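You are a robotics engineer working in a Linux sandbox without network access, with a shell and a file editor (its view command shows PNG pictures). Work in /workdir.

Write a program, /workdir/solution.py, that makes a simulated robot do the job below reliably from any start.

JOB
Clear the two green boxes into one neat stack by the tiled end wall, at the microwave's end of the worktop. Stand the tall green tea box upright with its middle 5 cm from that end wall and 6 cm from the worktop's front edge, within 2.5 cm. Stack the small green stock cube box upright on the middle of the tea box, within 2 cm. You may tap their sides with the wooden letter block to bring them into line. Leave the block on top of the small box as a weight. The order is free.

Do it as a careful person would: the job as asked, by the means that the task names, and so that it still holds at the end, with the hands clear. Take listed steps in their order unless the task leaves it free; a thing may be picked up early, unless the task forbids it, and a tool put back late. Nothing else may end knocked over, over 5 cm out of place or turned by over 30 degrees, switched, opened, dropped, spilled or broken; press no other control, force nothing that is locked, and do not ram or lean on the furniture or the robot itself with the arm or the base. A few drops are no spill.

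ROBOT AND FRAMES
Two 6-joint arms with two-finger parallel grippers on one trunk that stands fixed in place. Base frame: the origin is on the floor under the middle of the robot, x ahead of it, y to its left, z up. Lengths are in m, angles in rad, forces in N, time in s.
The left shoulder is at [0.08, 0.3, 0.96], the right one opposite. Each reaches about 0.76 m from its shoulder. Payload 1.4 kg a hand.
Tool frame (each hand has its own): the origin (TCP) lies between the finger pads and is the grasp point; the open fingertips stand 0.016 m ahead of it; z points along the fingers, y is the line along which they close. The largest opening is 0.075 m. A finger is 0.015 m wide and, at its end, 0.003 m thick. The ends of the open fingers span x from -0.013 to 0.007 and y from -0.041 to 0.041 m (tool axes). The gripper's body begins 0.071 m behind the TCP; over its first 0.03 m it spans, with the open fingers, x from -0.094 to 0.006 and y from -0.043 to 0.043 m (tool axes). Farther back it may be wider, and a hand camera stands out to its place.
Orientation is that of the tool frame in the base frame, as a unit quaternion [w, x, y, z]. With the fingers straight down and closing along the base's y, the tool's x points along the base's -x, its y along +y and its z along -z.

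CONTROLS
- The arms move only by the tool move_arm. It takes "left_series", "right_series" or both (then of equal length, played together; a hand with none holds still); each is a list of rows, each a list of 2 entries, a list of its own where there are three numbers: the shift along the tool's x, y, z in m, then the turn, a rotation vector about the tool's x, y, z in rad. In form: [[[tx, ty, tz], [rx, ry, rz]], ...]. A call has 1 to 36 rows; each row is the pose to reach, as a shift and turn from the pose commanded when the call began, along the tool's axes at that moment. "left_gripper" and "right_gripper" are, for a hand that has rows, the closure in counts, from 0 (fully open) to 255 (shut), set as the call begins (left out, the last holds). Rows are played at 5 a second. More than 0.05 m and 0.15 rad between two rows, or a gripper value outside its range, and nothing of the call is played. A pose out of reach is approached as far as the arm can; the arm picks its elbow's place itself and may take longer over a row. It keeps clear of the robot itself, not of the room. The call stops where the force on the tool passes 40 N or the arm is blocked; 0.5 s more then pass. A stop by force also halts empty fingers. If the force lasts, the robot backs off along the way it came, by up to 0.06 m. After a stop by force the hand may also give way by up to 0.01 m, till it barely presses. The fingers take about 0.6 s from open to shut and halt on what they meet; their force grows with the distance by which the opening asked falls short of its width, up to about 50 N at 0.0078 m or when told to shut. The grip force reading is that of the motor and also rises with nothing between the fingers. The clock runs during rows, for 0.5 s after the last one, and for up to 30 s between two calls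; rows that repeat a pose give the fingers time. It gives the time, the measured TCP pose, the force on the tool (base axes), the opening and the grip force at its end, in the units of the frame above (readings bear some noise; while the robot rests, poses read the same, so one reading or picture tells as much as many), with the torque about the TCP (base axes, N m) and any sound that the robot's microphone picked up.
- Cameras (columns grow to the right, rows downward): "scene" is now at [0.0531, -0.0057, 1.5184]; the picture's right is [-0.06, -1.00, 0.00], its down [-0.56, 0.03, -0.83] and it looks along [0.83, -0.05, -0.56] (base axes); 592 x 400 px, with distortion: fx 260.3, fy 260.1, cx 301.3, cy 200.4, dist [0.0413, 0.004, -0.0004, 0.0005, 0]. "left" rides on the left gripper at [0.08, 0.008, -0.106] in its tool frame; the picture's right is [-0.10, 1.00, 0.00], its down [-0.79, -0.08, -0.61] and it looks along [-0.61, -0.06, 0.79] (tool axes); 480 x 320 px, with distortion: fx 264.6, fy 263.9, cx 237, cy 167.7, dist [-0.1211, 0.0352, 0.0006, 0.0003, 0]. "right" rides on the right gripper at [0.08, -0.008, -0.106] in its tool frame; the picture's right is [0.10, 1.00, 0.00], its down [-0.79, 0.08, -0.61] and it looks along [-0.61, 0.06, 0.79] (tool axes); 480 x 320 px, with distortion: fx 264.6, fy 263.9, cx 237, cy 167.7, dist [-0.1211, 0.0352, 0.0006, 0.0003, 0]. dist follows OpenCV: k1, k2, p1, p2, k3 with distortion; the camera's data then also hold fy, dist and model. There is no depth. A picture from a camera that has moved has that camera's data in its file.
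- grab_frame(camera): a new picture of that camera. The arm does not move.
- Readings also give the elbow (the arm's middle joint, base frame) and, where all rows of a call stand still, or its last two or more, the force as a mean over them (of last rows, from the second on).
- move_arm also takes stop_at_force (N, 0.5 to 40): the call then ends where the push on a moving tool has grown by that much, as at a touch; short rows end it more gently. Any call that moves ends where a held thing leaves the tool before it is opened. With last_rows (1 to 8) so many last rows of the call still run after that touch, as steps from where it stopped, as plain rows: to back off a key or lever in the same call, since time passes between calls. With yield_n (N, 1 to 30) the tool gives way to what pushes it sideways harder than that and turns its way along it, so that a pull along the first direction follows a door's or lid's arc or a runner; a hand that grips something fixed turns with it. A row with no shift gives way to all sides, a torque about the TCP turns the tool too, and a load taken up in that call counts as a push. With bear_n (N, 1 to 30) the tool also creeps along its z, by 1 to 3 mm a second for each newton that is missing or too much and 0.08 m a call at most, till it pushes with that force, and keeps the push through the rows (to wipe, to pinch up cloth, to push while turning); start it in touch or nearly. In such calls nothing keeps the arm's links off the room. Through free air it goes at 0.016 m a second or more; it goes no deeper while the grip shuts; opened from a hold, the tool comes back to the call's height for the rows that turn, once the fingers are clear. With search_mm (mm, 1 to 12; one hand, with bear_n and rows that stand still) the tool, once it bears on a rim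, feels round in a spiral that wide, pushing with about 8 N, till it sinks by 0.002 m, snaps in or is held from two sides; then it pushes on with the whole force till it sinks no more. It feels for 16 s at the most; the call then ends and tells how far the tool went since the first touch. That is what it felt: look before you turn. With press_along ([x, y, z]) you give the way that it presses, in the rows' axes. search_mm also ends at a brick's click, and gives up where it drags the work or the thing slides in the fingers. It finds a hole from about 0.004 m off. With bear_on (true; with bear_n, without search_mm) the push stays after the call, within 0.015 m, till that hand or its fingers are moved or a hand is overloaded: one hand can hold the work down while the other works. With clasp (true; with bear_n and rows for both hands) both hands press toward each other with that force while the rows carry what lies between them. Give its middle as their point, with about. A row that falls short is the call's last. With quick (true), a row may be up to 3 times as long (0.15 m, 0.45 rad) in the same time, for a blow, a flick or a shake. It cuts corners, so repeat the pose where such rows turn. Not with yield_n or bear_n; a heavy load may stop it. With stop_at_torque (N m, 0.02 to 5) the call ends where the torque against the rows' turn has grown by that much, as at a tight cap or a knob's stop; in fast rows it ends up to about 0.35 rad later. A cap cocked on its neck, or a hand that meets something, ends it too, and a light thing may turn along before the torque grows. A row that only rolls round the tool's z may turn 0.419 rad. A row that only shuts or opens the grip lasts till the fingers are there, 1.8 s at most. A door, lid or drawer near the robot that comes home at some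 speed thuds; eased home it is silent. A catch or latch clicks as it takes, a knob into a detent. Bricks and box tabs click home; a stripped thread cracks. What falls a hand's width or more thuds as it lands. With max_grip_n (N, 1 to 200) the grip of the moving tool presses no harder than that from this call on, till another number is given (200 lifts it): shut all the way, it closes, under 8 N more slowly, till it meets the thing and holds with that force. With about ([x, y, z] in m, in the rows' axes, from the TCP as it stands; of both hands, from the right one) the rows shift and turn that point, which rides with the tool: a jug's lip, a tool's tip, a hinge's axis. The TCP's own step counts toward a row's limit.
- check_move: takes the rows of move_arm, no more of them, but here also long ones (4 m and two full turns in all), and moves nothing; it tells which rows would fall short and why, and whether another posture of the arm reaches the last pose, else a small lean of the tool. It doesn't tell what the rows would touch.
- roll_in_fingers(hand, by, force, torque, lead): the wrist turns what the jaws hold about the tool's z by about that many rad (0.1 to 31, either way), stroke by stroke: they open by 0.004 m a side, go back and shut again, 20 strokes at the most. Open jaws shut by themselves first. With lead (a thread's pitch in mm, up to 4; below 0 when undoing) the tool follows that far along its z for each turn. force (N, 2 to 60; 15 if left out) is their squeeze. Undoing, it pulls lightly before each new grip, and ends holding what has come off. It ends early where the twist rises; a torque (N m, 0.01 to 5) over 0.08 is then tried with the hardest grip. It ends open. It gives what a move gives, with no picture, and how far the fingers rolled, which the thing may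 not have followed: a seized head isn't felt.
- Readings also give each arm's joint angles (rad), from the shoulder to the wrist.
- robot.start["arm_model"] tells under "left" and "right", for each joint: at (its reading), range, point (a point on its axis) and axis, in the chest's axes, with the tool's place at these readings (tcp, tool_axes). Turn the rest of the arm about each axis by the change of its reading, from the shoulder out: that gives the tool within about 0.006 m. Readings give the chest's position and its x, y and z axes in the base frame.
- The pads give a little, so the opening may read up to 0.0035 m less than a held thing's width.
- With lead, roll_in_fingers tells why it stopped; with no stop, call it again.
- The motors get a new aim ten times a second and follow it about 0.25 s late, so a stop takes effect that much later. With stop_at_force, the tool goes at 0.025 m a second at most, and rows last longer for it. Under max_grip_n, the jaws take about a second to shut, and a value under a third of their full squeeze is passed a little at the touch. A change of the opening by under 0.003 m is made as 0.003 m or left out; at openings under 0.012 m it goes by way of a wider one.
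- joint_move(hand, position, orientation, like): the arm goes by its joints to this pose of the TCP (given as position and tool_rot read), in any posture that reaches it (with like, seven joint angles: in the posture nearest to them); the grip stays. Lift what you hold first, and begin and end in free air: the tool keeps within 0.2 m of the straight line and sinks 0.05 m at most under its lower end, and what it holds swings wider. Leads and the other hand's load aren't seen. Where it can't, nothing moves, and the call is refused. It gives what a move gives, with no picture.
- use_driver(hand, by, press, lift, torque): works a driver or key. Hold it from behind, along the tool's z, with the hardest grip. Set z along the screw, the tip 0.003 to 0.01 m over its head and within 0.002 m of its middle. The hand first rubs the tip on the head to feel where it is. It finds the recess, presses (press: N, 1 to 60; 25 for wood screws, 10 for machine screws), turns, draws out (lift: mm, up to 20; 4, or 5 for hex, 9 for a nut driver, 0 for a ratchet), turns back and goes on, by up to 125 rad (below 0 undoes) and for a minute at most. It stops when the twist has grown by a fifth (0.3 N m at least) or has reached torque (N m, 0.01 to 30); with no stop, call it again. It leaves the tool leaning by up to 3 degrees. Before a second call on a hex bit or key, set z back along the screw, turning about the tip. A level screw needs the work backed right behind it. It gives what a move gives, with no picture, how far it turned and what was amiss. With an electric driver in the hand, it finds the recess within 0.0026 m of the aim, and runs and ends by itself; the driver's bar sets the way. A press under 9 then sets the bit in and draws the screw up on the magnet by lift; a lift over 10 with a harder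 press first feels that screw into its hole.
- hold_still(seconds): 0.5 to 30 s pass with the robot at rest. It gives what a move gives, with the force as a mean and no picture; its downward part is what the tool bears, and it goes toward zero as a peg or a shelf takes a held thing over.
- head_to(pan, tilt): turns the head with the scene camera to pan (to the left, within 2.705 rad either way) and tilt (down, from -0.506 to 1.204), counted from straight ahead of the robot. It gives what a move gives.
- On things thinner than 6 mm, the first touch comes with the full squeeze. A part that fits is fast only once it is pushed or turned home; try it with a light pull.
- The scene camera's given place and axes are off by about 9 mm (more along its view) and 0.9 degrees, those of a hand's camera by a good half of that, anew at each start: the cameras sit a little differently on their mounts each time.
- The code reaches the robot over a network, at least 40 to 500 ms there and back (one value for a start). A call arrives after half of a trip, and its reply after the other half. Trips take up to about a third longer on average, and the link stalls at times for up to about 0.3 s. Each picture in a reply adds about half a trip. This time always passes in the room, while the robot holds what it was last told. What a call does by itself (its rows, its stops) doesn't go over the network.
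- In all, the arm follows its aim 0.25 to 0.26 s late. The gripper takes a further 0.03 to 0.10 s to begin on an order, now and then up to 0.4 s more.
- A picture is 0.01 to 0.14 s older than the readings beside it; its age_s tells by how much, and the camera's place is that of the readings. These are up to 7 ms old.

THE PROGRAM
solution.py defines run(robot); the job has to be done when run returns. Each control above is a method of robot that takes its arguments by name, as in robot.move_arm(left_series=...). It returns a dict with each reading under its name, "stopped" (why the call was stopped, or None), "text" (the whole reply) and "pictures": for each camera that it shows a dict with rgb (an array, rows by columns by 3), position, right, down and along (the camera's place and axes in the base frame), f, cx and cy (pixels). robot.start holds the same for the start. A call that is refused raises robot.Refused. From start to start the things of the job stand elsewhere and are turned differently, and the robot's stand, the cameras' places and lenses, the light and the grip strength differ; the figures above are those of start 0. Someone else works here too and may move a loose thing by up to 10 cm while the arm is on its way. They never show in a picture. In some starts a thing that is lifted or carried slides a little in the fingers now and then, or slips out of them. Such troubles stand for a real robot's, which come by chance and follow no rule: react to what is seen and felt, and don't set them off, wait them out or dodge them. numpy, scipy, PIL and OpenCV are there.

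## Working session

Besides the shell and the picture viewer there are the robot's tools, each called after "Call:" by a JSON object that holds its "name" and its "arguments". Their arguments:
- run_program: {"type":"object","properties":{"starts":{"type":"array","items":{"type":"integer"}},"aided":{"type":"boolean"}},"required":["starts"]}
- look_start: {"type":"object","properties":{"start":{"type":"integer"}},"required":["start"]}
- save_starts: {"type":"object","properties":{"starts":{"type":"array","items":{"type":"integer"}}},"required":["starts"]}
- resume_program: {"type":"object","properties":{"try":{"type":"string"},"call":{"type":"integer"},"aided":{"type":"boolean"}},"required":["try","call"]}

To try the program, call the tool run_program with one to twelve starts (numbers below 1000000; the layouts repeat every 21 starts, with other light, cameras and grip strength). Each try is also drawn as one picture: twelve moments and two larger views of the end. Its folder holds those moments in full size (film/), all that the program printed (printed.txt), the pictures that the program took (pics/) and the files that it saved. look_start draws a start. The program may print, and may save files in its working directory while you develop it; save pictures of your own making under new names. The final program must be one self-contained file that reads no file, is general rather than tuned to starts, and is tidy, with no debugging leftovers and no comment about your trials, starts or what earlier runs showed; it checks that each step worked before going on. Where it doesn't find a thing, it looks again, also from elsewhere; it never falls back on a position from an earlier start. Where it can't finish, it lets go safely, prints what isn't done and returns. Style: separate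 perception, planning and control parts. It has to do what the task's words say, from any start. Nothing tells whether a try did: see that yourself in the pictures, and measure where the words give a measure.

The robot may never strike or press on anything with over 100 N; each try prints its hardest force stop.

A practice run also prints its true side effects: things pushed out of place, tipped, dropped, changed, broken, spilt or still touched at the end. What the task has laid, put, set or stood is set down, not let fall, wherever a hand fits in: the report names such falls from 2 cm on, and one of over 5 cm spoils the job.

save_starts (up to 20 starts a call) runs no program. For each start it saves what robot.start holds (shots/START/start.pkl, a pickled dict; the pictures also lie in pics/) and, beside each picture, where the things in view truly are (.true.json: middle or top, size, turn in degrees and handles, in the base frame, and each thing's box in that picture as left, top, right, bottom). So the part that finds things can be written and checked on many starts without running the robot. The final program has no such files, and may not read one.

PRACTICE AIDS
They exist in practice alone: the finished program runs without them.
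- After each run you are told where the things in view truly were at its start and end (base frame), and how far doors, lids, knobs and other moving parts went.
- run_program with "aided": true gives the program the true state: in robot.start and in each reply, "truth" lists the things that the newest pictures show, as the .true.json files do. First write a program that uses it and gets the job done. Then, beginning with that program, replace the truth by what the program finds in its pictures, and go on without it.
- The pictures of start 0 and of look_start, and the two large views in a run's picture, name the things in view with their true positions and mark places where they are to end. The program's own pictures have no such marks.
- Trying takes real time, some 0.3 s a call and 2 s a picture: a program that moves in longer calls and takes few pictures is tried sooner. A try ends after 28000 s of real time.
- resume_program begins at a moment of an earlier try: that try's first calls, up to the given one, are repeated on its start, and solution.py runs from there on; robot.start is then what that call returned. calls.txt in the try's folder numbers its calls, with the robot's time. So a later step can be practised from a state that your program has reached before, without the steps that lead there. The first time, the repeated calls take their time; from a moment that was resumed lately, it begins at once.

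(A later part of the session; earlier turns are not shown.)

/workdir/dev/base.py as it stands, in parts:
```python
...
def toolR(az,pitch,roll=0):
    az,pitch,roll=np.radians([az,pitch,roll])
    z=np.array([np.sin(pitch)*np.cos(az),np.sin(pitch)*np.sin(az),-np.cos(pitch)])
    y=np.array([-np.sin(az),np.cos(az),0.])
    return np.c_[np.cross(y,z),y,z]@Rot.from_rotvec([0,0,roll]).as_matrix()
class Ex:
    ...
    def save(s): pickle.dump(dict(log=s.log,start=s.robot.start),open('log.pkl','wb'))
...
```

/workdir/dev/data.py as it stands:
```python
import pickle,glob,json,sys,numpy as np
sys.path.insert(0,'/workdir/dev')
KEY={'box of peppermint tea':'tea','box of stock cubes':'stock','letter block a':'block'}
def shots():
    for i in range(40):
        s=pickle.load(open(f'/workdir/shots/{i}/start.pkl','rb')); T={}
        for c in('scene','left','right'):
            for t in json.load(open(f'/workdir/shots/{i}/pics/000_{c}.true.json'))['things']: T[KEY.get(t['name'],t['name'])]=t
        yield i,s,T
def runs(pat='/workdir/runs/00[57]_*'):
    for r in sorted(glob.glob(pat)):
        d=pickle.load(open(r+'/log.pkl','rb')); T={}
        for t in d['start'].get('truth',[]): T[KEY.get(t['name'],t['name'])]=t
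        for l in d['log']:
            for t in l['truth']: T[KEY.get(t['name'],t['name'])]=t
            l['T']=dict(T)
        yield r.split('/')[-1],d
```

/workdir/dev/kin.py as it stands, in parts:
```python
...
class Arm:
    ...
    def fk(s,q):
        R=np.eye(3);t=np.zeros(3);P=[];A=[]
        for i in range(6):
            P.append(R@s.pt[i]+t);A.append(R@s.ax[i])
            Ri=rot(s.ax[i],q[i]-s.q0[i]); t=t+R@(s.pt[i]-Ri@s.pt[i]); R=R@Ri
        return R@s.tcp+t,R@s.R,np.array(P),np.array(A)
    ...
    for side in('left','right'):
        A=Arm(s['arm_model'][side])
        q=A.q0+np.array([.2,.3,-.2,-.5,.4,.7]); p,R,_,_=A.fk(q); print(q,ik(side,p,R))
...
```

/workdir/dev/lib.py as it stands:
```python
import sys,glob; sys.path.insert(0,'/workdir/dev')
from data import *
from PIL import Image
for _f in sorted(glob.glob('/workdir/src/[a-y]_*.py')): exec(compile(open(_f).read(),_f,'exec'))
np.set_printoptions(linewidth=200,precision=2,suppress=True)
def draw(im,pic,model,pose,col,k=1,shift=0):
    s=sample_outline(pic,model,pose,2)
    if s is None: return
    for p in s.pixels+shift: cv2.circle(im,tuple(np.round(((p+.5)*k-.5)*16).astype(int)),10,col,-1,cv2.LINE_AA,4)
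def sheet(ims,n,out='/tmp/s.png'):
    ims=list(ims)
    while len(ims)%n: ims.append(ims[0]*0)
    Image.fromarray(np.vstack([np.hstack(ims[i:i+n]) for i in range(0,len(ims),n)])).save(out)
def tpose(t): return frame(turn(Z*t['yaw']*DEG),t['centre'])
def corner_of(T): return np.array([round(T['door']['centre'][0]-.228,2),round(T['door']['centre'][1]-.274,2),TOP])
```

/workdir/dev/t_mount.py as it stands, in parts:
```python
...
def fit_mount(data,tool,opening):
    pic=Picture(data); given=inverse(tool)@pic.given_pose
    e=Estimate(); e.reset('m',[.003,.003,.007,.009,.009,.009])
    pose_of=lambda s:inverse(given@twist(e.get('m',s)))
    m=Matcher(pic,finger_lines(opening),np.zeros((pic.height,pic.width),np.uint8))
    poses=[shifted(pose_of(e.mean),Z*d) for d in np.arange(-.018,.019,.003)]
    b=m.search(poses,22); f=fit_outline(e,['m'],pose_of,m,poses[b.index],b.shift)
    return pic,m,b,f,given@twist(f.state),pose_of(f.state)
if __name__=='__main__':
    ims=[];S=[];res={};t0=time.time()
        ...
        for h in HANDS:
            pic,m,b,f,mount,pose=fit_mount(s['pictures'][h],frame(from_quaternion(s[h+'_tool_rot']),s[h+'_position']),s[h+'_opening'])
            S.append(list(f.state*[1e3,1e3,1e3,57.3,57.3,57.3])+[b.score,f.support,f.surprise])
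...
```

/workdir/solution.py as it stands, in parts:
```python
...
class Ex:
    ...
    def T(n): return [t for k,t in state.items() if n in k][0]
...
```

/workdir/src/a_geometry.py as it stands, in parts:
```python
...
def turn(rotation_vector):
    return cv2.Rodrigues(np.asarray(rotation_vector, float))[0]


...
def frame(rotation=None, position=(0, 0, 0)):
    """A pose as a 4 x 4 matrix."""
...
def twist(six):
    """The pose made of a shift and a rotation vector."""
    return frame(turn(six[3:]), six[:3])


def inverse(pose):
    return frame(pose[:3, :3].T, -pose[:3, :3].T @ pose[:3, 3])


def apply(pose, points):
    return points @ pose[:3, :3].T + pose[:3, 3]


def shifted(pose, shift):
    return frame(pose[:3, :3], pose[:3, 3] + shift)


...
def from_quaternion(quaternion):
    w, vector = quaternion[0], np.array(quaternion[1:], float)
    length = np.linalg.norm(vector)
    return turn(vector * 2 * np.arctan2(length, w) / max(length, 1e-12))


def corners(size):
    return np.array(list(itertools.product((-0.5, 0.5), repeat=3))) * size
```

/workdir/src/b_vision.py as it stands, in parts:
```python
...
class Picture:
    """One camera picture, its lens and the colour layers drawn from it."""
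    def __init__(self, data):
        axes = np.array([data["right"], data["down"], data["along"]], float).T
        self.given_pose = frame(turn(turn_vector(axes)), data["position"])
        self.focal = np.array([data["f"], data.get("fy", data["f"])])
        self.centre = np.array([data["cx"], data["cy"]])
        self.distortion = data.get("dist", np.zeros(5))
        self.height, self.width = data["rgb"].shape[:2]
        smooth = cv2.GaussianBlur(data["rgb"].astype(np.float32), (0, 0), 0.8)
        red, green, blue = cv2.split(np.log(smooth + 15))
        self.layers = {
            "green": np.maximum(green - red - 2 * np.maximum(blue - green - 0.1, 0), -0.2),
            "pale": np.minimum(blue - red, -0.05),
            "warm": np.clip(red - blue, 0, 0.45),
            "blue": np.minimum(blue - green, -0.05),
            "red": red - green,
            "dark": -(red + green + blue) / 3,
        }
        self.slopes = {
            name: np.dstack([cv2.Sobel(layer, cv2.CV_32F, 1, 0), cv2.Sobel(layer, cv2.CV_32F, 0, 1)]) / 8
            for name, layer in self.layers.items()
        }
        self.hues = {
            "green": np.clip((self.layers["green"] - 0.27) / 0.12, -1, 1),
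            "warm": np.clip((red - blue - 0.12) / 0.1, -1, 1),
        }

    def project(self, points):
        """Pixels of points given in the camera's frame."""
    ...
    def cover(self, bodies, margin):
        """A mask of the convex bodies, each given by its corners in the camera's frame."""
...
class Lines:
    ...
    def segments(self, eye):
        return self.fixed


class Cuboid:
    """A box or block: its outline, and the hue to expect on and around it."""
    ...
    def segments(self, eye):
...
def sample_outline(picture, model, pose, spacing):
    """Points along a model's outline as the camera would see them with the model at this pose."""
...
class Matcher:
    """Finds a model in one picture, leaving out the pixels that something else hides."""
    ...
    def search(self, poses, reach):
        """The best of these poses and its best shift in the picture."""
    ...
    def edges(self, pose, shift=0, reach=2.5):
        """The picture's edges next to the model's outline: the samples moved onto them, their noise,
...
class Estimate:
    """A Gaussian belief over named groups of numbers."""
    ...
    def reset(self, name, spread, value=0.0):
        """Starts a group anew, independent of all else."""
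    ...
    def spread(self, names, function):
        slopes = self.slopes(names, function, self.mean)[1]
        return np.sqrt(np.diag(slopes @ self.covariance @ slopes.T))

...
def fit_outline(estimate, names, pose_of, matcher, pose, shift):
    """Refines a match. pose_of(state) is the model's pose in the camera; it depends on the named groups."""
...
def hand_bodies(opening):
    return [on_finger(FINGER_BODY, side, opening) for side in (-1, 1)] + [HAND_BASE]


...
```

View /tmp/s.png

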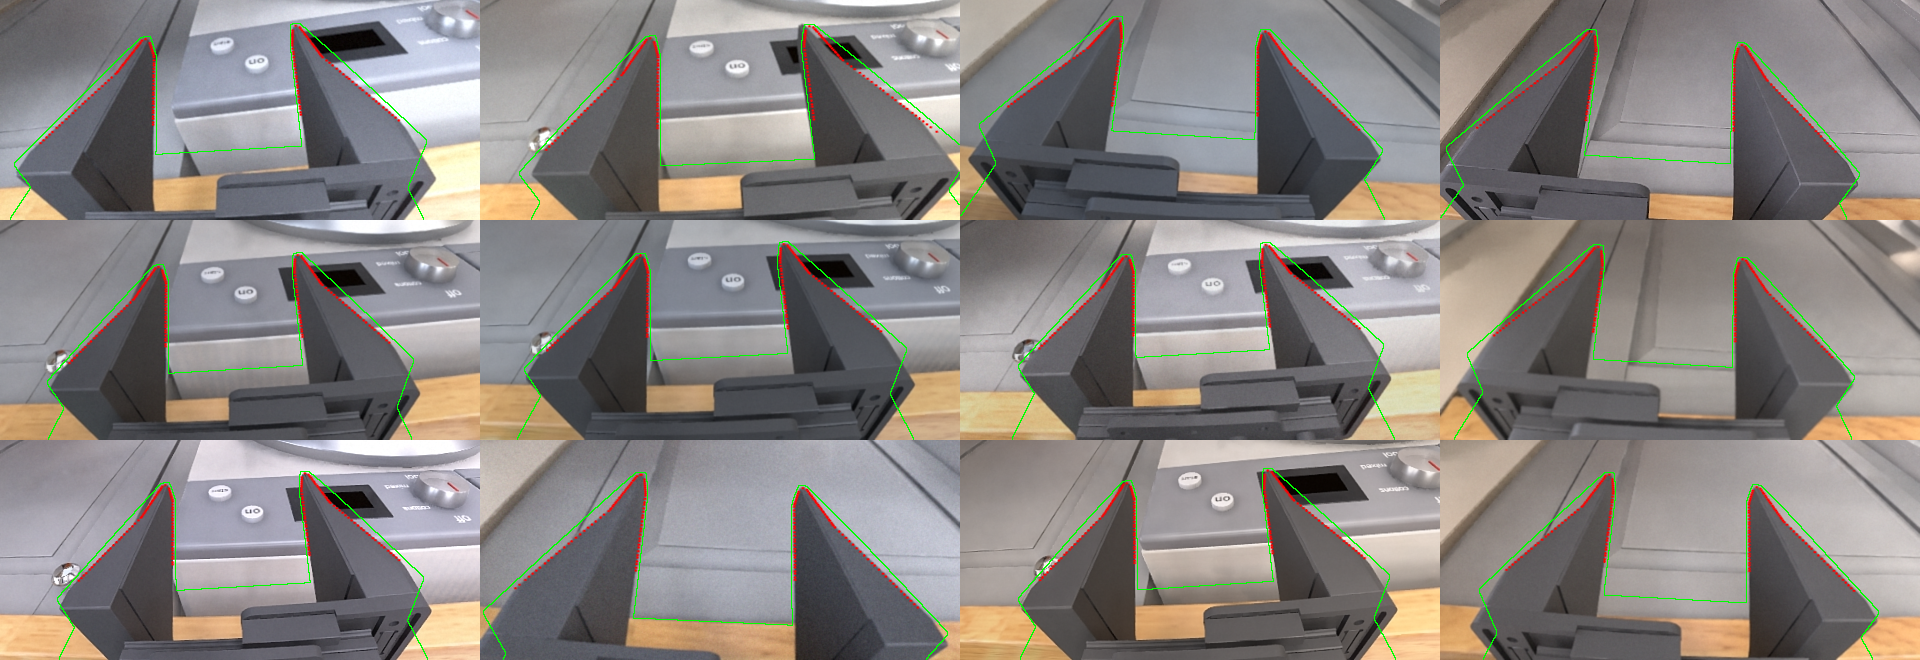

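```bash
cd /workdir/dev; cat > t_arm.py <<'E'
from lib import *
from t_mount import fit_mount
import pickle
def tool_of(r,h): return frame(from_quaternion(r[h+'_tool_rot']),r[h+'_position'])
def true_camera(l,T,mount,h,verbose=False):
    pic=Picture(l['pic']); tool=tool_of(l['read'],h); op=l['read'][h+'_opening']
    e=Estimate(); e.reset('t',[.008]*3+[.05]*3)
    cam=lambda s:tool@twist(e.get('t',s))@mount
    things={n:tpose(T[n]) for n in SIZES if n in T and T[n].get('tilt',0)<3}
    items=[('edge',FRONT_EDGE,frame(None,corner_of(T)))]+sorted([(n,Cuboid(n),p) for n,p in things.items()],key=lambda x:(x[0]=='block',np.linalg.norm(x[2][:3,3]-tool[:3,3])))+[('wall',WALL_FOOT,frame(None,corner_of(T)))]
    items=items[1:2]+items[:1]+items[2:]
    info=[]
    for n,model,P in items:
        pose_of=lambda s:inverse(cam(s))@P
        C=inverse(cam(e.mean)); pose=pose_of(e.mean)
        bodies=[apply(inverse(mount),b) for b in hand_bodies(op)]+[apply(C@p,corners(SIZES[k])) for k,p in things.items() if k!=n and(n not in SIZES or (C@p)[2,3]<pose[2,3])]
        m=Matcher(pic,model,pic.cover(bodies,3))
        s=sample_outline(pic,model,pose,7)
        if s is None or len(s.points)<6: continue
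        mid=s.points.mean(0)[None]
        sp=e.spread(['t'],lambda x:np.append(pic.project(apply(pose_of(x),mid))[0],apply(pose_of(x),mid)[0,2]))
        if n in SIZES: poses=[shifted(pose,pose[:3,3]*d/pose[2,3]) for d in np.linspace(-2.5,2.5,7)*sp[2]]
        else:
            c=apply(pose,mid)[0]; ax=c/np.linalg.norm(c); poses=[frame(turn(ax*a*DEG))@pose for a in np.arange(-6,6.1,1)]
        b=m.search(poses,3*sp[:2].max()+3)
        f=fit_outline(e,['t'],pose_of,m,poses[b.index],b.shift) if b.score>.4 else None
        ok=f is not None and f.support>.6 and f.surprise<25
        info.append((n,round(b.score,2),f and round(f.support,2),f and round(f.surprise,1),ok))
        if ok: e.mean,e.covariance=f.state,f.covariance
    im=l['pic']['rgb'].copy()
    for n,model,P in items: draw(im,pic,model,inverse(cam(e.mean))@P,(255,0,255))
    return e,tool,im[::-1,::-1].copy(),info
if __name__=='__main__':
    out=[];ims=[]
    for r,d in runs(sys.argv[1] if len(sys.argv)>1 else '/workdir/runs/00[57]_*'):
        s=d['start']
        for h in HANDS:
            mount=fit_mount(s['pictures'][h],tool_of(s,h),.075)[4]
            for l in d['log']:
                if l['cam']!=h or l['tag']=='lost': continue
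                e,tool,im,info=true_camera(l,l['T'],mount,h)
                k=np.array([1e3]*3+[57.3]*3); R=tool[:3,:3]
                w=np.r_[R@e.mean[:3],R@e.mean[3:]]
                print(r[4:],h[0],l['tag'].ljust(9),(w*k).round(1),(np.sqrt(np.diag(e.covariance))*k).round(1),''.join(i[0][0] if i[-1] else '('+i[0][0]+')' for i in info))
                out.append(dict(run=r,h=h,tag=l['tag'],q=np.array(l['read'][h+'_joint angles'])[[0,1,3,4,5,6]],tool=tool,m=e.mean,c=e.covariance,model=s['arm_model'][h],mount=mount,info=info))
                cv2.putText(im,r[4:]+' '+l['tag'],(5,15),0,.5,(255,255,0),1); ims.append(im)
    pickle.dump(out,open('/tmp/arm.pkl','wb'))
    sheet(ims[:16],4); sheet(ims[32:48],4,'/tmp/s2.png')
E
python t_arm.py
```

```text
start0 l a         [ -4.5   4.1 -14.1  -2.    2.2   1.2] [1.9 1.2 2.5 0.1 0.5 0.2] tes(b)w
start0 l b         [ -2.1   7.1 -11.4  -0.3   3.    1.1] [1.7 0.8 1.2 0.2 0.5 0.2] tesbw
start0 l c         [ -2.5   5.1 -11.5  -0.5   3.6   0.9] [1.5 0.5 0.7 0.2 0.6 0.2] tesb
start0 l d         [-0.4  4.6 -8.9 -2.7  4.5  0.4] [1.2 0.7 0.7 0.2 0.4 0.4] t(e)s(b)(w)
start0 l e         [-3.5 13.1 -7.3  1.4  4.7  1.9] [1.8 1.8 1.6 0.4 0.3 0.4] esb(w)
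start0 l f         [ -3.4   9.  -11.4   0.9   2.9   1.7] [1.5 1.3 1.7 0.2 0.5 0.2] tesbw
start0 l g         [ -2.5   5.5 -10.6  -0.1   3.5   1. ] [1.7 0.8 1.2 0.2 0.5 0.2] tesbw
start0 l h         [-12.9   7.3 -11.6  -1.8   2.    1.7] [2.1 2.  4.6 0.3 0.6 0.3] (t)esbw
start0 r a         [-5.4  2.3  7.3  0.4 -1.  -0.2] [1.4 0.7 1.8 0.1 0.5 0.1] setbw
start0 r b         [-6.   1.8  0.   0.7 -2.5 -0.1] [1.6 1.2 1.1 0.2 0.4 0.1] setb
start0 r c         [-5.9  2.3  5.5  0.4 -1.  -0.4] [0.7 0.4 0.9 0.1 0.3 0.1] setbw
start0 r d         [-8.3 -5.1  7.3  0.7 -1.5  0.7] [1.6 2.  1.6 0.7 0.7 0.3] se(b)(w)
start0 r e         [-2.2 -5.3  4.8  0.8 -1.7  0.5] [4.9 2.4 4.5 1.6 1.7 1.4] s(w)
start0 r f         [-13.1  -1.3   3.8   0.   -3.1  -1.2] [1.8 1.9 1.2 0.5 0.4 0.4] setb
start0 r g         [-6.3  2.5  0.8  0.6 -2.3 -0. ] [1.6 1.2 1.  0.2 0.4 0.1] setb
start0 r h         [-5.7  2.1 -0.8  0.4 -3.  -0. ] [1.9 1.2 1.7 0.3 0.5 0.1] setb(w)
start8 l a         [-7.4  1.6  1.1 -2.   0.5  2.5] [2.  2.  2.3 0.4 0.5 0.3] te(s)(b)w
start8 l b         [-6.9  3.3 -2.  -1.8 -0.5  2.3] [1.  0.9 1.1 0.2 0.3 0.2] tesbw
start8 l c         [-6.1  1.4 -0.9 -2.   0.1  2. ] [0.7 0.6 0.6 0.2 0.3 0.2] tesb
start8 l d         [-2.6  2.   0.3 -1.9  2.5  1.5] [0.8 1.1 0.9 0.3 0.3 0.4] t(e)(s)bw
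start8 l e         [-4.6  5.  -2.2 -0.8  2.   2.1] [1.1 1.  0.8 0.2 0.1 0.3] tesbw
start8 l f         [-3.3  2.9 -3.9 -1.5 -0.3  2.3] [0.8 0.8 1.  0.2 0.3 0.2] tesbw
start8 l g         [-7.4  1.5 -2.9 -1.8 -0.6  2.1] [1.1 0.8 1.1 0.2 0.3 0.2] tesbw
start8 l h         [-9.1  4.9 -8.6 -2.3 -1.8  2.2] [1.5 1.5 3.3 0.2 0.4 0.2] tesbw
start8 r a         [  3.   -1.9 -10.9  -0.8  -1.    0.1] [1.  1.6 2.2 0.3 0.3 0.2] setb(w)
start8 r b         [-3.6 -3.4 -0.2 -1.4 -0.7 -0.8] [1.2 1.6 1.3 0.3 0.4 0.1] setb
start8 r c         [-4.6 -3.  -1.5 -1.1  0.4 -0.5] [1.  1.7 1.5 0.2 0.5 0.2] (s)etbw
start8 r d         [-4.1  1.8 -3.6 -0.6  0.4 -1. ] [1.2 3.  1.7 0.6 0.5 0.3] sew
start8 r e         [ 1.6  5.4 -3.  -1.1  1.  -1.2] [3.9 3.3 4.2 0.9 1.1 0.8] sw
start8 r f         [-3.8 -2.7 -3.4 -1.   0.6 -0.8] [1.5 1.3 1.1 0.3 0.3 0.2] setb
start8 r g         [-2.4 -5.6 -1.8 -1.1 -0.9 -0.4] [1.3 1.8 1.5 0.4 0.4 0.2] setb
start8 r h         [  2.8  -3.2 -11.   -0.6  -1.    0.2] [1.1 1.9 2.2 0.3 0.3 0.2] setb(w)
start0 r a         [-4.9  3.1  4.6  0.2 -1.7 -0.3] [1.6 0.8 1.8 0.1 0.4 0.1] setbw
start0 r block0.14 [ 0.4 -5.7 -7.4  2.5 -2.5  0.7] [1.4 1.  1.1 0.4 0.6 0.4] set(b)
start0 r block0.07 [-7.6 -6.   7.   0.1 -1.6 -0.7] [0.8 0.7 1.  0.4 0.4 0.3] etb
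start0 r blockheld [-7.  -6.9  5.8  0.  -2.2 -1. ] [0.9 0.5 1.4 0.3 0.4 0.3] tb
start0 r stock0.14 [-10.8   2.4   6.2  -0.1  -2.2  -1. ] [1.3 0.4 1.1 0.2 0.5 0.1] setb(w)
start0 r stock0.07 [-5.6 -0.6  6.7  0.1 -0.4 -0.3] [0.6 0.3 1.  0.2 0.4 0.2] sebw
start0 r stockheld [-5.  -2.   4.8  0.1 -0.7  1.1] [0.4 1.  1.7 2.3 2.5 1.5] s(b)
start13 r a         [-4.1  2.1 -3.  -1.7  0.8  3.1] [1.2 0.7 1.8 0.2 0.4 0.1] setb(w)
start13 r block0.14 [-2.5 -3.4 -2.4 -2.1  0.2  2.7] [0.8 0.5 0.8 0.2 0.4 0.2] setb
start13 r block0.07 [-2.1 -2.9 -2.1 -2.2  1.2  2.8] [0.5 0.6 0.8 0.3 0.4 0.3] setb
start13 r blockheld [ 0.2 -4.4 -3.8 -2.3  0.4  3.4] [0.9 3.9 3.  1.2 0.7 0.7] st
start13 r stock0.14 [-5.8  0.2 -3.2 -2.5  1.   2.9] [1.  0.4 1.  0.2 0.4 0.1] setb(w)
start13 r stock0.07 [-5.8 -0.2 -2.3 -2.4  1.5  2.6] [0.6 0.3 0.7 0.2 0.4 0.1] setb
start13 r stockheld [-5.3 -1.4 -3.2 -2.6  1.5  2.7] [0.4 0.3 1.1 0.4 0.7 0.1] stb
start2 r a         [-3.6  1.3  0.   0.4 -1.3  1.9] [1.3 1.  1.3 0.2 0.4 0.1] setbw
start2 r block0.14 [-2.7 -7.9  6.8  1.7 -1.9  0.8] [0.9 0.9 1.4 0.4 0.2 0.3] (s)etb
start2 r block0.07 [-2.9 -1.2 -0.5 -0.   0.1  1.8] [1.6 0.9 1.9 0.5 0.6 0.4] s(e)bw
start2 r blockheld [-2.9  0.8 -1.1 -0.  -0.3  2.5] [0.6 0.4 0.9 0.4 0.5 0.3] sb(w)
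start2 r stock0.14 [-1.6 -1.1  3.1  0.4 -0.1  1.4] [1.4 0.9 1.  0.4 0.6 0.3] sbw
start2 r stock0.07 [-3.8 -1.9  4.2  0.5  1.3  0.8] [0.8 0.4 0.8 0.3 0.6 0.3] sbw
start2 r stockheld [-13.8  -6.9   6.4   1.    3.4   1.9] [0.8 0.9 2.2 1.8 2.2 1.5] s(b)w
start3 r a         [-3.5  4.3 -3.7 -2.4  4.4  0.6] [1.7 1.  3.  0.2 0.6 0.1] set(b)(w)
start3 r block0.14 [ -2.8 -11.  -10.5  -4.9  -0.2   2.5] [2.  1.  1.5 0.3 0.9 0.1] (t)esb
start3 r block0.07 [-2.9 -6.6 -6.3 -5.3  3.3  1.2] [1.9 2.  2.4 1.9 1.8 0.5] (t)eb
start3 r blockheld [ -4.1  -9.5 -13.4  -4.    1.2   1.3] [3.8 4.4 3.9 1.4 1.2 1.4] t
start3 r stock0.14 [ 4.2 -3.6 -3.  -2.3  7.2  3.4] [1.8 2.  2.  1.1 0.9 0.4] se(b)(w)
start3 r stock0.07 [-3.  -0.3 -7.2 -2.8  5.2  2.4] [0.8 0.7 1.2 0.6 0.7 0.6] sw
start3 r stockheld [-3.5  0.2 -8.6 -0.7  0.1  1.7] [0.6 1.1 1.3 2.2 2.8 1.7] s
start5 r a         [-1.2  3.5 -9.2 -0.9  2.7  0.6] [1.3 0.7 2.1 0.1 0.4 0.1] set(b)w
start5 r block0.14 [ -1.6  -3.7 -10.4  -2.8   1.9   0.6] [1.5 0.8 2.4 0.4 0.8 0.3] etb
start5 r block0.07 [-2.9 -4.2 -8.8 -3.1  2.5  0.2] [0.7 0.5 1.2 0.3 0.7 0.2] teb
start5 r blockheld [ -2.3  -8.6 -11.3  -2.7   2.1   0.9] [3.8 2.4 4.6 1.3 0.9 1.2] t(b)
start5 r stock0.14 [-3.7  2.1 -6.6 -1.1  3.4 -0.2] [1.  0.4 1.3 0.1 0.5 0.1] set(b)w
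start5 r stock0.07 [-4.7  1.9 -8.2 -1.7  2.7 -1. ] [0.7 0.3 0.9 0.2 0.5 0.2] se(t)b(w)
start5 r stockheld [ -1.2   2.  -10.2  -0.2   3.9   3.2] [0.4 0.4 0.8 0.5 1.3 0.4] seb
start6 r a         [-3.1  1.5  0.3  1.2  0.7 -0.3] [1.  0.5 1.4 0.1 0.3 0.1] setbw
start6 r block0.14 [-7.6 -6.1  2.4  0.4  1.2 -1.1] [0.7 0.5 0.5 0.3 0.3 0.3] setb
start6 r block0.07 [-2.9 -4.6 -1.5  0.7  1.2 -0.6] [0.5 0.4 0.6 0.3 0.2 0.2] setb
start6 r blockheld [-3.7 -6.7 -2.4  0.3  1.  -0.7] [1.  0.4 1.4 0.6 0.5 0.4] tb
start6 r stock0.14 [-9.5  2.   0.4 -0.3 -0.1 -0.8] [0.8 0.5 1.1 0.2 0.3 0.1] setb(w)
start6 r stock0.07 [-4.6  0.2 -0.2  0.5  1.3 -0.5] [0.6 0.3 0.8 0.2 0.4 0.1] setb
start6 r stockheld [-16.1   0.6   4.9  -1.4   1.4  -2.4] [0.5 0.3 0.8 0.3 0.5 0.2] stb
start7 r a         [-17.   11.1  19.6  -2.6  -0.   -2.8] [1.7 2.  2.6 0.4 0.5 0.2] se(t)b(w)
start7 r block0.14 [-6.4  2.1  4.3 -0.6 -3.   0.5] [1.1 0.6 0.6 0.1 0.4 0.1] setb
start7 r block0.07 [-4.   0.5  2.4 -0.6 -4.1  0.9] [0.6 0.6 0.7 0.1 0.5 0.1] setb
start7 r blockheld [  6.5 -26.1   2.2   1.8  -3.1   8.6] [0.5 1.4 0.7 0.4 0.9 0.2] st(b)
start7 r stock0.14 [-7.5  2.1 10.5 -0.9 -0.8 -0.5] [1.4 0.5 1.3 0.2 0.5 0.1] setb(w)
start7 r stock0.07 [-5.2  0.4  8.1 -0.5 -0.5  1. ] [1.  1.  1.3 0.9 0.8 0.6] s(b)
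start7 r stockheld [-4.2  0.5  4.9 -0.6 -1.2 -1.3] [0.5 0.4 1.5 0.5 1.7 0.4] sb
start9 r a         [-10.1   7.1   3.   -2.8   3.8   0.1] [2.  1.5 2.2 0.3 0.6 0.4] s(e)(t)bw
start9 r block0.14 [ 0.8 -2.8 -2.4 -4.8  2.2  1.8] [1.5 0.7 0.8 0.4 0.7 0.3] se(t)b
start9 r block0.07 [-3.   0.  -2.3 -2.8  0.5  3.7] [3.9 7.7 7.9 2.8 2.6 0.9] e(t)(b)
start9 r blockheld [-1.  -2.4 -8.1 -4.5  0.1  1.5] [4.  5.1 6.2 1.3 1.  1.2] t
start9 r stock0.14 [-5.3  0.6 -1.4 -4.2  3.   1.8] [1.2 0.4 1.4 0.1 0.5 0.1] set(b)w
start9 r stock0.07 [-3.2 -0.9 -2.6 -4.   3.7  3.6] [0.9 0.9 1.2 0.9 0.8 0.3] se(t)(b)
start9 r stockheld [0. 0. 0. 0. 0. 0.] [8.  8.  8.  2.9 2.9 2.9] 
```

View /tmp/s.png

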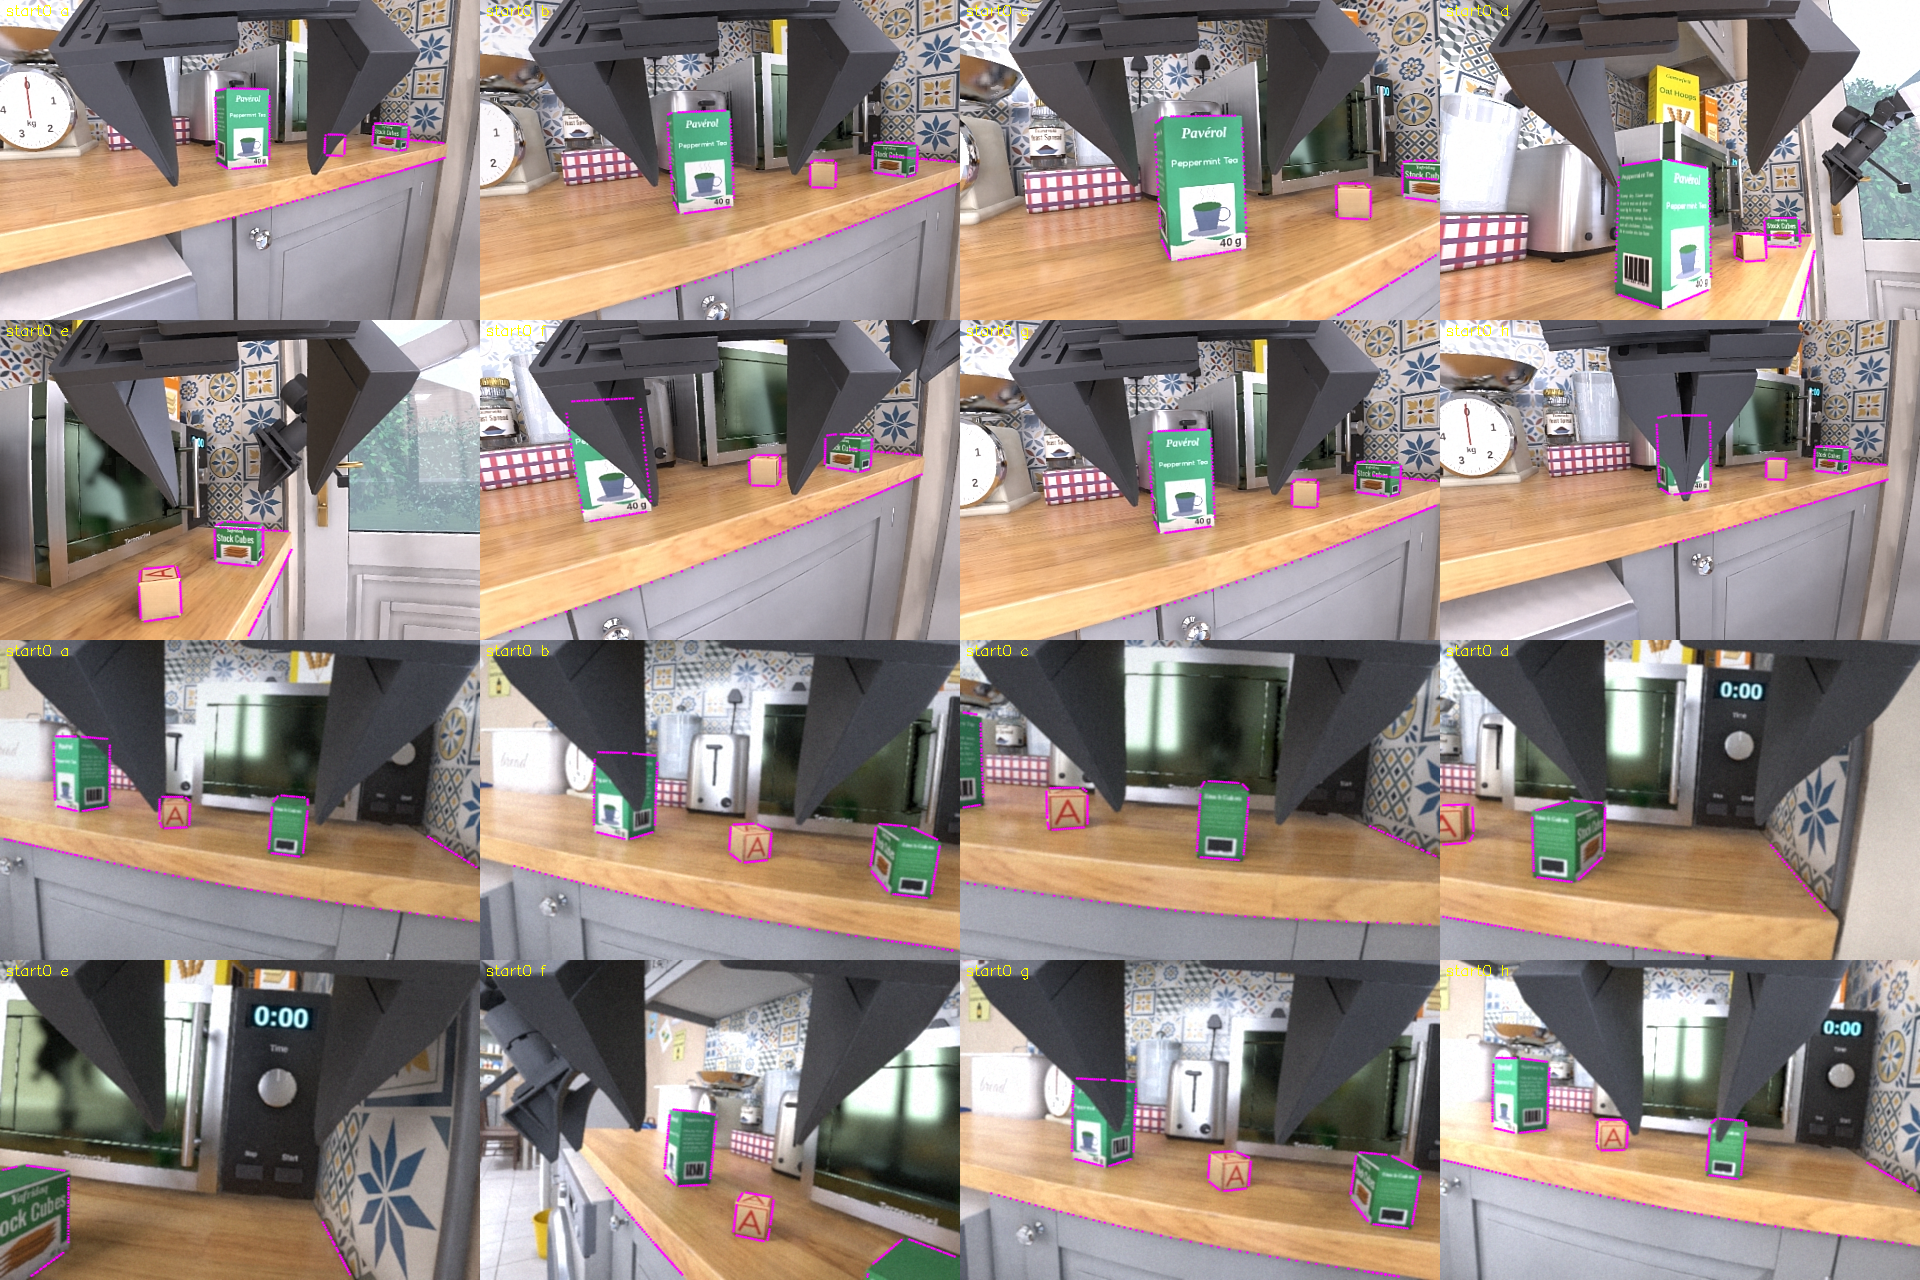

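```bash
cd /workdir/dev; cat > t_bias.py <<'E'
from lib import *
from t_arm import *
from scipy.optimize import least_squares
from scipy.sparse import lil_matrix
D=[]
for r,d in runs(sys.argv[1] if len(sys.argv)>1 else '/workdir/runs/00[57]_*'):
    s=d['start']
    for h in HANDS:
        mount=fit_mount(s['pictures'][h],tool_of(s,h),.075)[4]
        for l in d['log']:
            if l['cam']!=h or l['tag']=='lost' or 'held' in l['tag']: continue
            e,tool,im,info=true_camera(l,l['T'],mount,h)
            if sum(i[-1] for i in info if i[0]!='wall')<4: continue
            pic=Picture(l['pic']); T=l['T']; C=inverse(tool@twist(e.mean)@mount)
            things={n:tpose(T[n]) for n in SIZES}; F=[]
            for n,model,P in [('edge',FRONT_EDGE,frame(None,corner_of(T))),('wall',WALL_FOOT,frame(None,corner_of(T)))]+[(n,Cuboid(n),p) for n,p in things.items()]:
                pose=C@P
                bodies=[apply(inverse(mount),b) for b in hand_bodies(l['read'][h+'_opening'])]+[apply(C@p,corners(SIZES[k])) for k,p in things.items() if k!=n and(n not in SIZES or (C@p)[2,3]<pose[2,3])]
                f,no,su=Matcher(pic,model,pic.cover(bodies,3)).edges(pose,0,3.5)
                if f is not None:
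                    segs=model.segments(inverse(pose)[:3,3]); out=np.array([segs[i].outward for i in f.segments])
                    F.append((n,P,f,no,out))
            D.append((pic,C,F,r,l['tag']))
print(len(D))
G=['slab','edgex','wall','green_px','label_px','beige_px','tea_mm','stock_mm','block_mm','wood_px']
def res1(d,v,g):
    pic,C,F,_,_=d; out=[]
    for n,P,f,no,ow in F:
        pts=f.points.copy(); b=np.zeros(len(pts))
        if n=='edge': pts+=[g[1]*1e-3,0,-g[0]*1e-3]; b+=g[9]
        elif n=='wall': pts[:,1]+=g[2]*1e-3; b+=g[9]
        else:
            pts=pts*(1+2e-3*g[6+list(SIZES).index(n)]/SIZES[n]); b=np.where(f.cues=='green',g[3],np.where(f.cues=='label',g[4],g[5]))
        out.append((((pic.project(apply(twist(v)@C@P,pts))-f.pixels)*f.normals).sum(1)+b)/no)
    return out
def res(x): return np.concatenate([np.concatenate(res1(d,x[10+6*i:16+6*i],x[:10])) for i,d in enumerate(D)]+[x[:10]/[5,5,5,1,1,1,1,1,1,.3]])
x=np.zeros(10+6*len(D)); sp=lil_matrix((len(res(x)),len(x))); k=0
for i,d in enumerate(D):
    n=sum(len(f[2].points) for f in d[2]); sp[k:k+n,10+6*i:16+6*i]=1; k+=n
sp[:,:10]=1
o=least_squares(res,x,jac_sparsity=sp,loss='cauchy',f_scale=.7,x_scale='jac',max_nfev=40)
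print(dict(zip(G,o.x[:10].round(2))), np.median(abs(res(x))),np.median(abs(o.fun)))
print('mean cam shift',o.x[10:].reshape(-1,6).mean(0)*([1e3]*3+[57.3]*3))
A={}
for i,d in enumerate(D):
    for (n,P,f,no,ow),r in zip(d[2],res1(d,o.x[10+6*i:16+6*i],o.x[:10])):
        for k in set(f.segments):
            m=f.segments==k; z=f.points[m][:,2]; kind='side' if np.ptp(z)>1e-4 or abs(abs(z[0])-(SIZES[n][2]/2 if n in SIZES else 0))>1e-4 else 'top' if z[0]>0 else 'bottom'
            A.setdefault((n,kind,str(f.cues[m][0])),[]).append(np.median((r*no)[m]))
for k,v in sorted(A.items()): print(k,len(v),np.percentile(v,[5,25,50,75,95]))
E
python t_bias.py
```

```text
37
{'slab': np.float64(-0.99), 'edgex': np.float64(1.07), 'wall': np.float64(-3.61), 'green_px': np.float64(-0.35), 'label_px': np.float64(0.52), 'beige_px': np.float64(-0.17), 'tea_mm': np.float64(-0.26), 'stock_mm': np.float64(0.16), 'block_mm': np.float64(-0.22), 'wood_px': np.float64(-0.0)} 0.3915467126459489 0.21405941608054574
mean cam shift [ 0.24 -0.01 -1.47  0.02 -0.01  0.08]
('block', 'bottom', 'beige') 65 [-0.66 -0.21  0.09  0.43  1.21]
('block', 'side', 'beige') 69 [-1.17 -0.35  0.01  0.47  1.34]
('block', 'top', 'beige') 72 [-2.13 -0.88 -0.23  0.49  1.77]
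('edge', 'side', 'wood') 91 [-0.73 -0.21 -0.    0.22  0.48]
('stock', 'bottom', 'green') 33 [-0.79 -0.59 -0.28 -0.04  0.41]
('stock', 'bottom', 'label') 21 [-0.1  -0.    0.15  0.4   0.67]
('stock', 'side', 'green') 66 [-0.46 -0.16  0.03  0.3   1.36]
('stock', 'top', 'green') 77 [-1.87 -0.9  -0.21  0.3   2.83]
('tea', 'bottom', 'green') 34 [-0.65 -0.16 -0.02  0.14  0.25]
('tea', 'bottom', 'label') 33 [-0.39 -0.22 -0.08  0.08  0.41]
('tea', 'side', 'green') 64 [-1.01 -0.26  0.04  0.26  0.57]
('tea', 'top', 'green') 54 [-0.89  0.06  0.3   0.69  1.49]
('wall', 'bottom', 'wood') 20 [-1.04 -0.33 -0.07  0.13  0.53]
```

```bash
cd /workdir/dev; sed -i 's/"green": np.maximum(green - red - 2 \* np.maximum(blue - green - 0.1, 0), -0.2)/"green": np.clip(green - red - 2 * np.maximum(blue - green - 0.1, 0), -0.2, 0.5)/; s/"pale": np.minimum(blue - red, -0.05)/"pale": np.clip(blue - red, -0.6, -0.05)/; s/np.clip(red - blue, 0, 0.45)/np.clip(red - blue, 0.05, 0.55)/' ../src/b_vision.py; python t_bias.py | head -3; python t_arm.py >/dev/null
cat > t_model.py <<'E'
from lib import *
import pickle
from kin import Arm
from scipy.optimize import least_squares
D=[d for d in pickle.load(open('/tmp/arm.pkl','rb')) if sum(i[-1] for i in d['info'] if i[0]!='wall')>=3 and 'held' not in d['tag']]
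groups=sorted({(int(d['run'].split('start')[1]),d['h']) for d in D})
for d in D:
    p,R,P,A=Arm(d['model']).fk(d['q']); t=d['tool']
    d['J']=np.r_[t[:3,:3].T@np.cross(A,t[:3,3]-P).T,t[:3,:3].T@A.T]
    masses=[(0.5*(P[1]+P[2]),1.4,1),(0.5*(P[2]+P[3]),1.0,2),(.5*(P[3]+P[4]),.45,3),(t[:3,3]-.11*t[:3,2]-.04*t[:3,0],.9,5)]
    d['tau']=np.array([sum(A[j]@np.cross(c-P[j],[0,0,-9.8*m]) for c,m,l in masses if l>=j) for j in range(6)])
    d['g']=groups.index((int(d['run'].split('start')[1]),d['h']))
    d['W']=np.linalg.inv(np.linalg.cholesky(d['c']+np.diag([.001**2]*3+[.003**2]*3)))
k=np.array([1e3]*3+[57.3]*3)
for name,sq,st,sr,sg in(('const',1e-6,.008,.05,1e-7),('joints',.04,.0015,.009,1e-7),('joints+sag',.04,.0015,.009,.01),('joints+const+sag',.04,.008,.04,.01)):
    def err(x,d):
        v=x[12+12*d['g']:24+12*d['g']]; return d['m']-d['J']@(v[:6]*sq+x[:6]*sg*d['tau'])-v[6:]*([st]*3+[sr]*3)-x[6:12]*([.003]*3+[.01]*3)
    o=least_squares(lambda x:np.concatenate([d['W']@err(x,d) for d in D]+[x]),np.zeros(12+12*len(groups)),loss='soft_l1',f_scale=1.5)
    E=np.array([err(o.x,d)*k for d in D]); print(name,round(o.cost),'mad',1.48*np.median(abs(E),0),'sag',o.x[:6]*sg*1e3,'glob',o.x[6:12]*([3]*3+[.57]*3))
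    if name=='joints+sag':
        for g,v in zip(groups,o.x[12:].reshape(-1,12)): print(g,v[:6]*sq*57.3)
print(D[0]['tau'],D[5]['tau'])
E
python t_model.py
```

```text
36
{'slab': np.float64(-1.12), 'edgex': np.float64(1.2), 'wall': np.float64(-3.43), 'green_px': np.float64(-0.26), 'label_px': np.float64(0.5), 'beige_px': np.float64(-0.2), 'tea_mm': np.float64(-0.17), 'stock_mm': np.float64(0.12), 'block_mm': np.float64(-0.16), 'wood_px': np.float64(-0.02)} 0.41767317056620457 0.20151966573478378
mean cam shift [ 0.25 -0.04 -1.47  0.02 -0.01  0.09]
const 409 mad [1.62 1.98 1.96 0.38 0.82 0.4 ] sag [ 0.  0.  0.  0. -0.  0.] glob [ 2.98  0.02 -0.79  0.08  0.15 -0.44]
joints 273 mad [1.49 1.37 1.99 0.24 0.74 0.33] sag [ 0.  0. -0.  0.  0.  0.] glob [-0.54  2.75 -2.56 -0.15 -0.63 -0.75]
joints+sag 267 mad [1.5  1.52 2.15 0.29 0.7  0.3 ] sag [ 0.    0.34 -0.73 10.82 37.85 -0.02] glob [-1.87  2.82 -0.71 -0.14 -0.96 -0.78]
(0, 'left') [-0.76  1.05 -0.57  3.1  -0.82  0.59]
(0, 'right') [-0.78 -0.97  0.92 -0.96 -0.55  0.64]
(2, 'right') [-1.51 -0.91  0.89 -0.38 -2.35 -1.3 ]
(3, 'right') [ 0.56  1.74 -0.35  2.62  2.12 -1.69]
(5, 'right') [-0.62  0.5  -0.34  3.07  0.05 -0.62]
(6, 'right') [-0.94  0.26 -0.37  1.2  -0.87  0.9 ]
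(7, 'right') [ 0.56 -0.77  0.41 -0.36  1.4   0.25]
(8, 'left') [ 0.27 -1.16  1.58 -0.29  0.53  1.96]
(8, 'right') [ 0.21 -0.68  1.52 -0.48  1.87  0.45]
(9, 'right') [ 0.43  1.91 -2.01  3.02  2.06 -3.54]
(13, 'right') [-0.5   0.29 -0.36  1.62 -0.88 -2.94]
joints+const+sag 228 mad [1.34 1.07 2.41 0.33 0.59 0.28] sag [ 0.    0.4   0.37 11.2  40.43 -0.07] glob [-1.47  1.42 -0.4  -0.04 -0.4  -0.47]
[0.   2.68 5.46 0.89 0.11 0.  ] [ 0.    4.5   5.6   1.03  0.01 -0.  ]
```

```bash
cd /workdir
cp dev/base.py solution.py; cat >> solution.py <<'E'
import io,contextlib
def run(robot):
    e=Ex(robot)
    def go(tag,**k):
        with contextlib.redirect_stdout(io.StringIO()): return e.go(tag,**k)
    robot.head_to(pan=-0.5,tilt=0.75)
    go('up',right=([0.30,-0.3,1.0],toolR(0,0)),left=([0.30,0.3,1.0],toolR(0,0)))
    go('a',right=([0.40,-0.4,1.02],toolR(0,45))); e.pic('a','right')
    for az,pitch,x in((0,55,.58),(-20,55,.57)):
        R=toolR(az,pitch); go('b',right=([0.48,-0.45,1.02],R)); e.pic('b','right'); go('c',right=([x,-0.455,1.02],R))
        for y in np.arange(-.465,-.52,-.005):
            r=go('d',right=([x,y,1.02],R)); lag=r['right_position'][1]-y
            print(az,round(y,3),r['right_position'][1],r['right_ft_force'][1],r['stopped'])
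            if lag>.013: break
        e.pic('touch','right','scene'); go('c',right=([x,-0.455,1.02],R)); go('b',right=([0.48,-0.45,1.02],R))
    e.save()
E
```

```text
(no output)
```

Call:
{"name": "run_program", "arguments": {"starts": [0], "aided": true}}

```text
start 0: the program ran to its end; ended at 38 s after 31 calls; force stops 0; side effects: none; picture: runs/008_start0/film.png
truly, at the start (base frame, m): box of peppermint tea middle [0.638, 0.079, 0.975], turned -100.0 degrees; worktop over the washer top [0.831, 0.154, 0.91], turned -180.0 degrees; box of stock cubes middle [0.576, -0.312, 0.94], turned -180.0 degrees; letter block a middle [0.605, -0.135, 0.93], turned -53.0 degrees; washing machine power button middle [0.478, 0.314, 0.787], slid to -0.0 (shut 0.0, open 0.003); washing machine start button middle [0.478, 0.279, 0.745], slid to -0.0 (shut 0.0, open 0.003); washing machine programme dial middle [0.471, 0.521, 0.765], turned to 0.0 degrees (shut 0.0, open 240.0); stop button middle [0.732, -0.459, 0.953], slid to -0.0 (shut 0.0, open 0.002); door middle [0.748, -0.266, 1.043], turned to 0.0 degrees (shut 0.0, open 100.0); start button middle [0.732, -0.503, 0.953], slid to -0.0 (shut 0.0, open 0.002); time dial middle [0.723, -0.481, 1.048], turned to 0.0 degrees (shut 0.0, open 330.0); back door handle middle [0.411, -0.692, 1.07], turned to -0.0 degrees (shut 0.0, open 40.0); washing machine detergent drawer middle [0.544, 0.693, 0.757], slid to 0.0 (shut 0.0, open 0.16)
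truly, at the end (base frame, m): box of peppermint tea middle [0.638, 0.079, 0.975], turned -100.0 degrees; box of stock cubes middle [0.576, -0.312, 0.94], turned -180.0 degrees; letter block a middle [0.605, -0.135, 0.93], turned -53.0 degrees; time dial middle [0.723, -0.481, 1.048], turned to 0.0 degrees (shut 0.0, open 330.0); back door handle middle [0.411, -0.692, 1.07], turned to -0.0 degrees (shut 0.0, open 40.0); stop button middle [0.732, -0.459, 0.953], slid to -0.0 (shut 0.0, open 0.002); start button middle [0.732, -0.503, 0.953], slid to -0.0 (shut 0.0, open 0.002); washing machine power button middle [0.478, 0.314, 0.787], slid to -0.0 (shut 0.0, open 0.003); washing machine start button middle [0.478, 0.279, 0.745], slid to -0.0 (shut 0.0, open 0.003); door middle [0.748, -0.266, 1.043], turned to 0.0 degrees (shut 0.0, open 100.0); washing machine programme dial middle [0.471, 0.521, 0.765], turned to 0.0 degrees (shut 0.0, open 240.0); box of crackers middle [0.83, -0.48, 1.265], turned -110.0 degrees
truly, parts that move: washing machine power button slides from 0 (shut) to 3 (open) mm: -0 at the start, -0 to -0 on the way, -0 at the end; washing machine start button slides from 0 (shut) to 3 (open) mm: -0 at the start, -0 to -0 on the way, -0 at the end; washing machine programme dial turns from 0 (shut) to 240 (open) degrees: 0 at the start, 0 to 0 on the way, 0 at the end; stop button slides from 0 (shut) to 2 (open) mm: -0 at the start, -0 to -0 on the way, -0 at the end; door turns from 0 (shut) to 100 (open) degrees: 0 at the start, 0 to 0 on the way, 0 at the end; start button slides from 0 (shut) to 2 (open) mm: -0 at the start, -0 to -0 on the way, -0 at the end; time dial turns from 0 (shut) to 330 (open) degrees: 0 at the start, 0 to 0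 on the way, 0 at the end; back door handle turns from 0 (shut) to 40 (open) degrees: -0 at the start, -0 to -0 on the way, -0 at the end
0 -0.465 -0.463 2.6 None
0 -0.47 -0.4686 2.7 None
0 -0.475 -0.4726 2.4 None
0 -0.48 -0.4778 3.3 None
0 -0.485 -0.4773 4.9 None
0 -0.49 -0.4768 6.7 None
-20 -0.465 -0.4624 1.2 None
-20 -0.47 -0.4676 2.1 None
-20 -0.475 -0.4734 2.2 None
-20 -0.48 -0.4785 1.7 None
-20 -0.485 -0.4814 2.5 None
-20 -0.49 -0.4817 4.8 None
-20 -0.495 -0.4817 5.7 None
```

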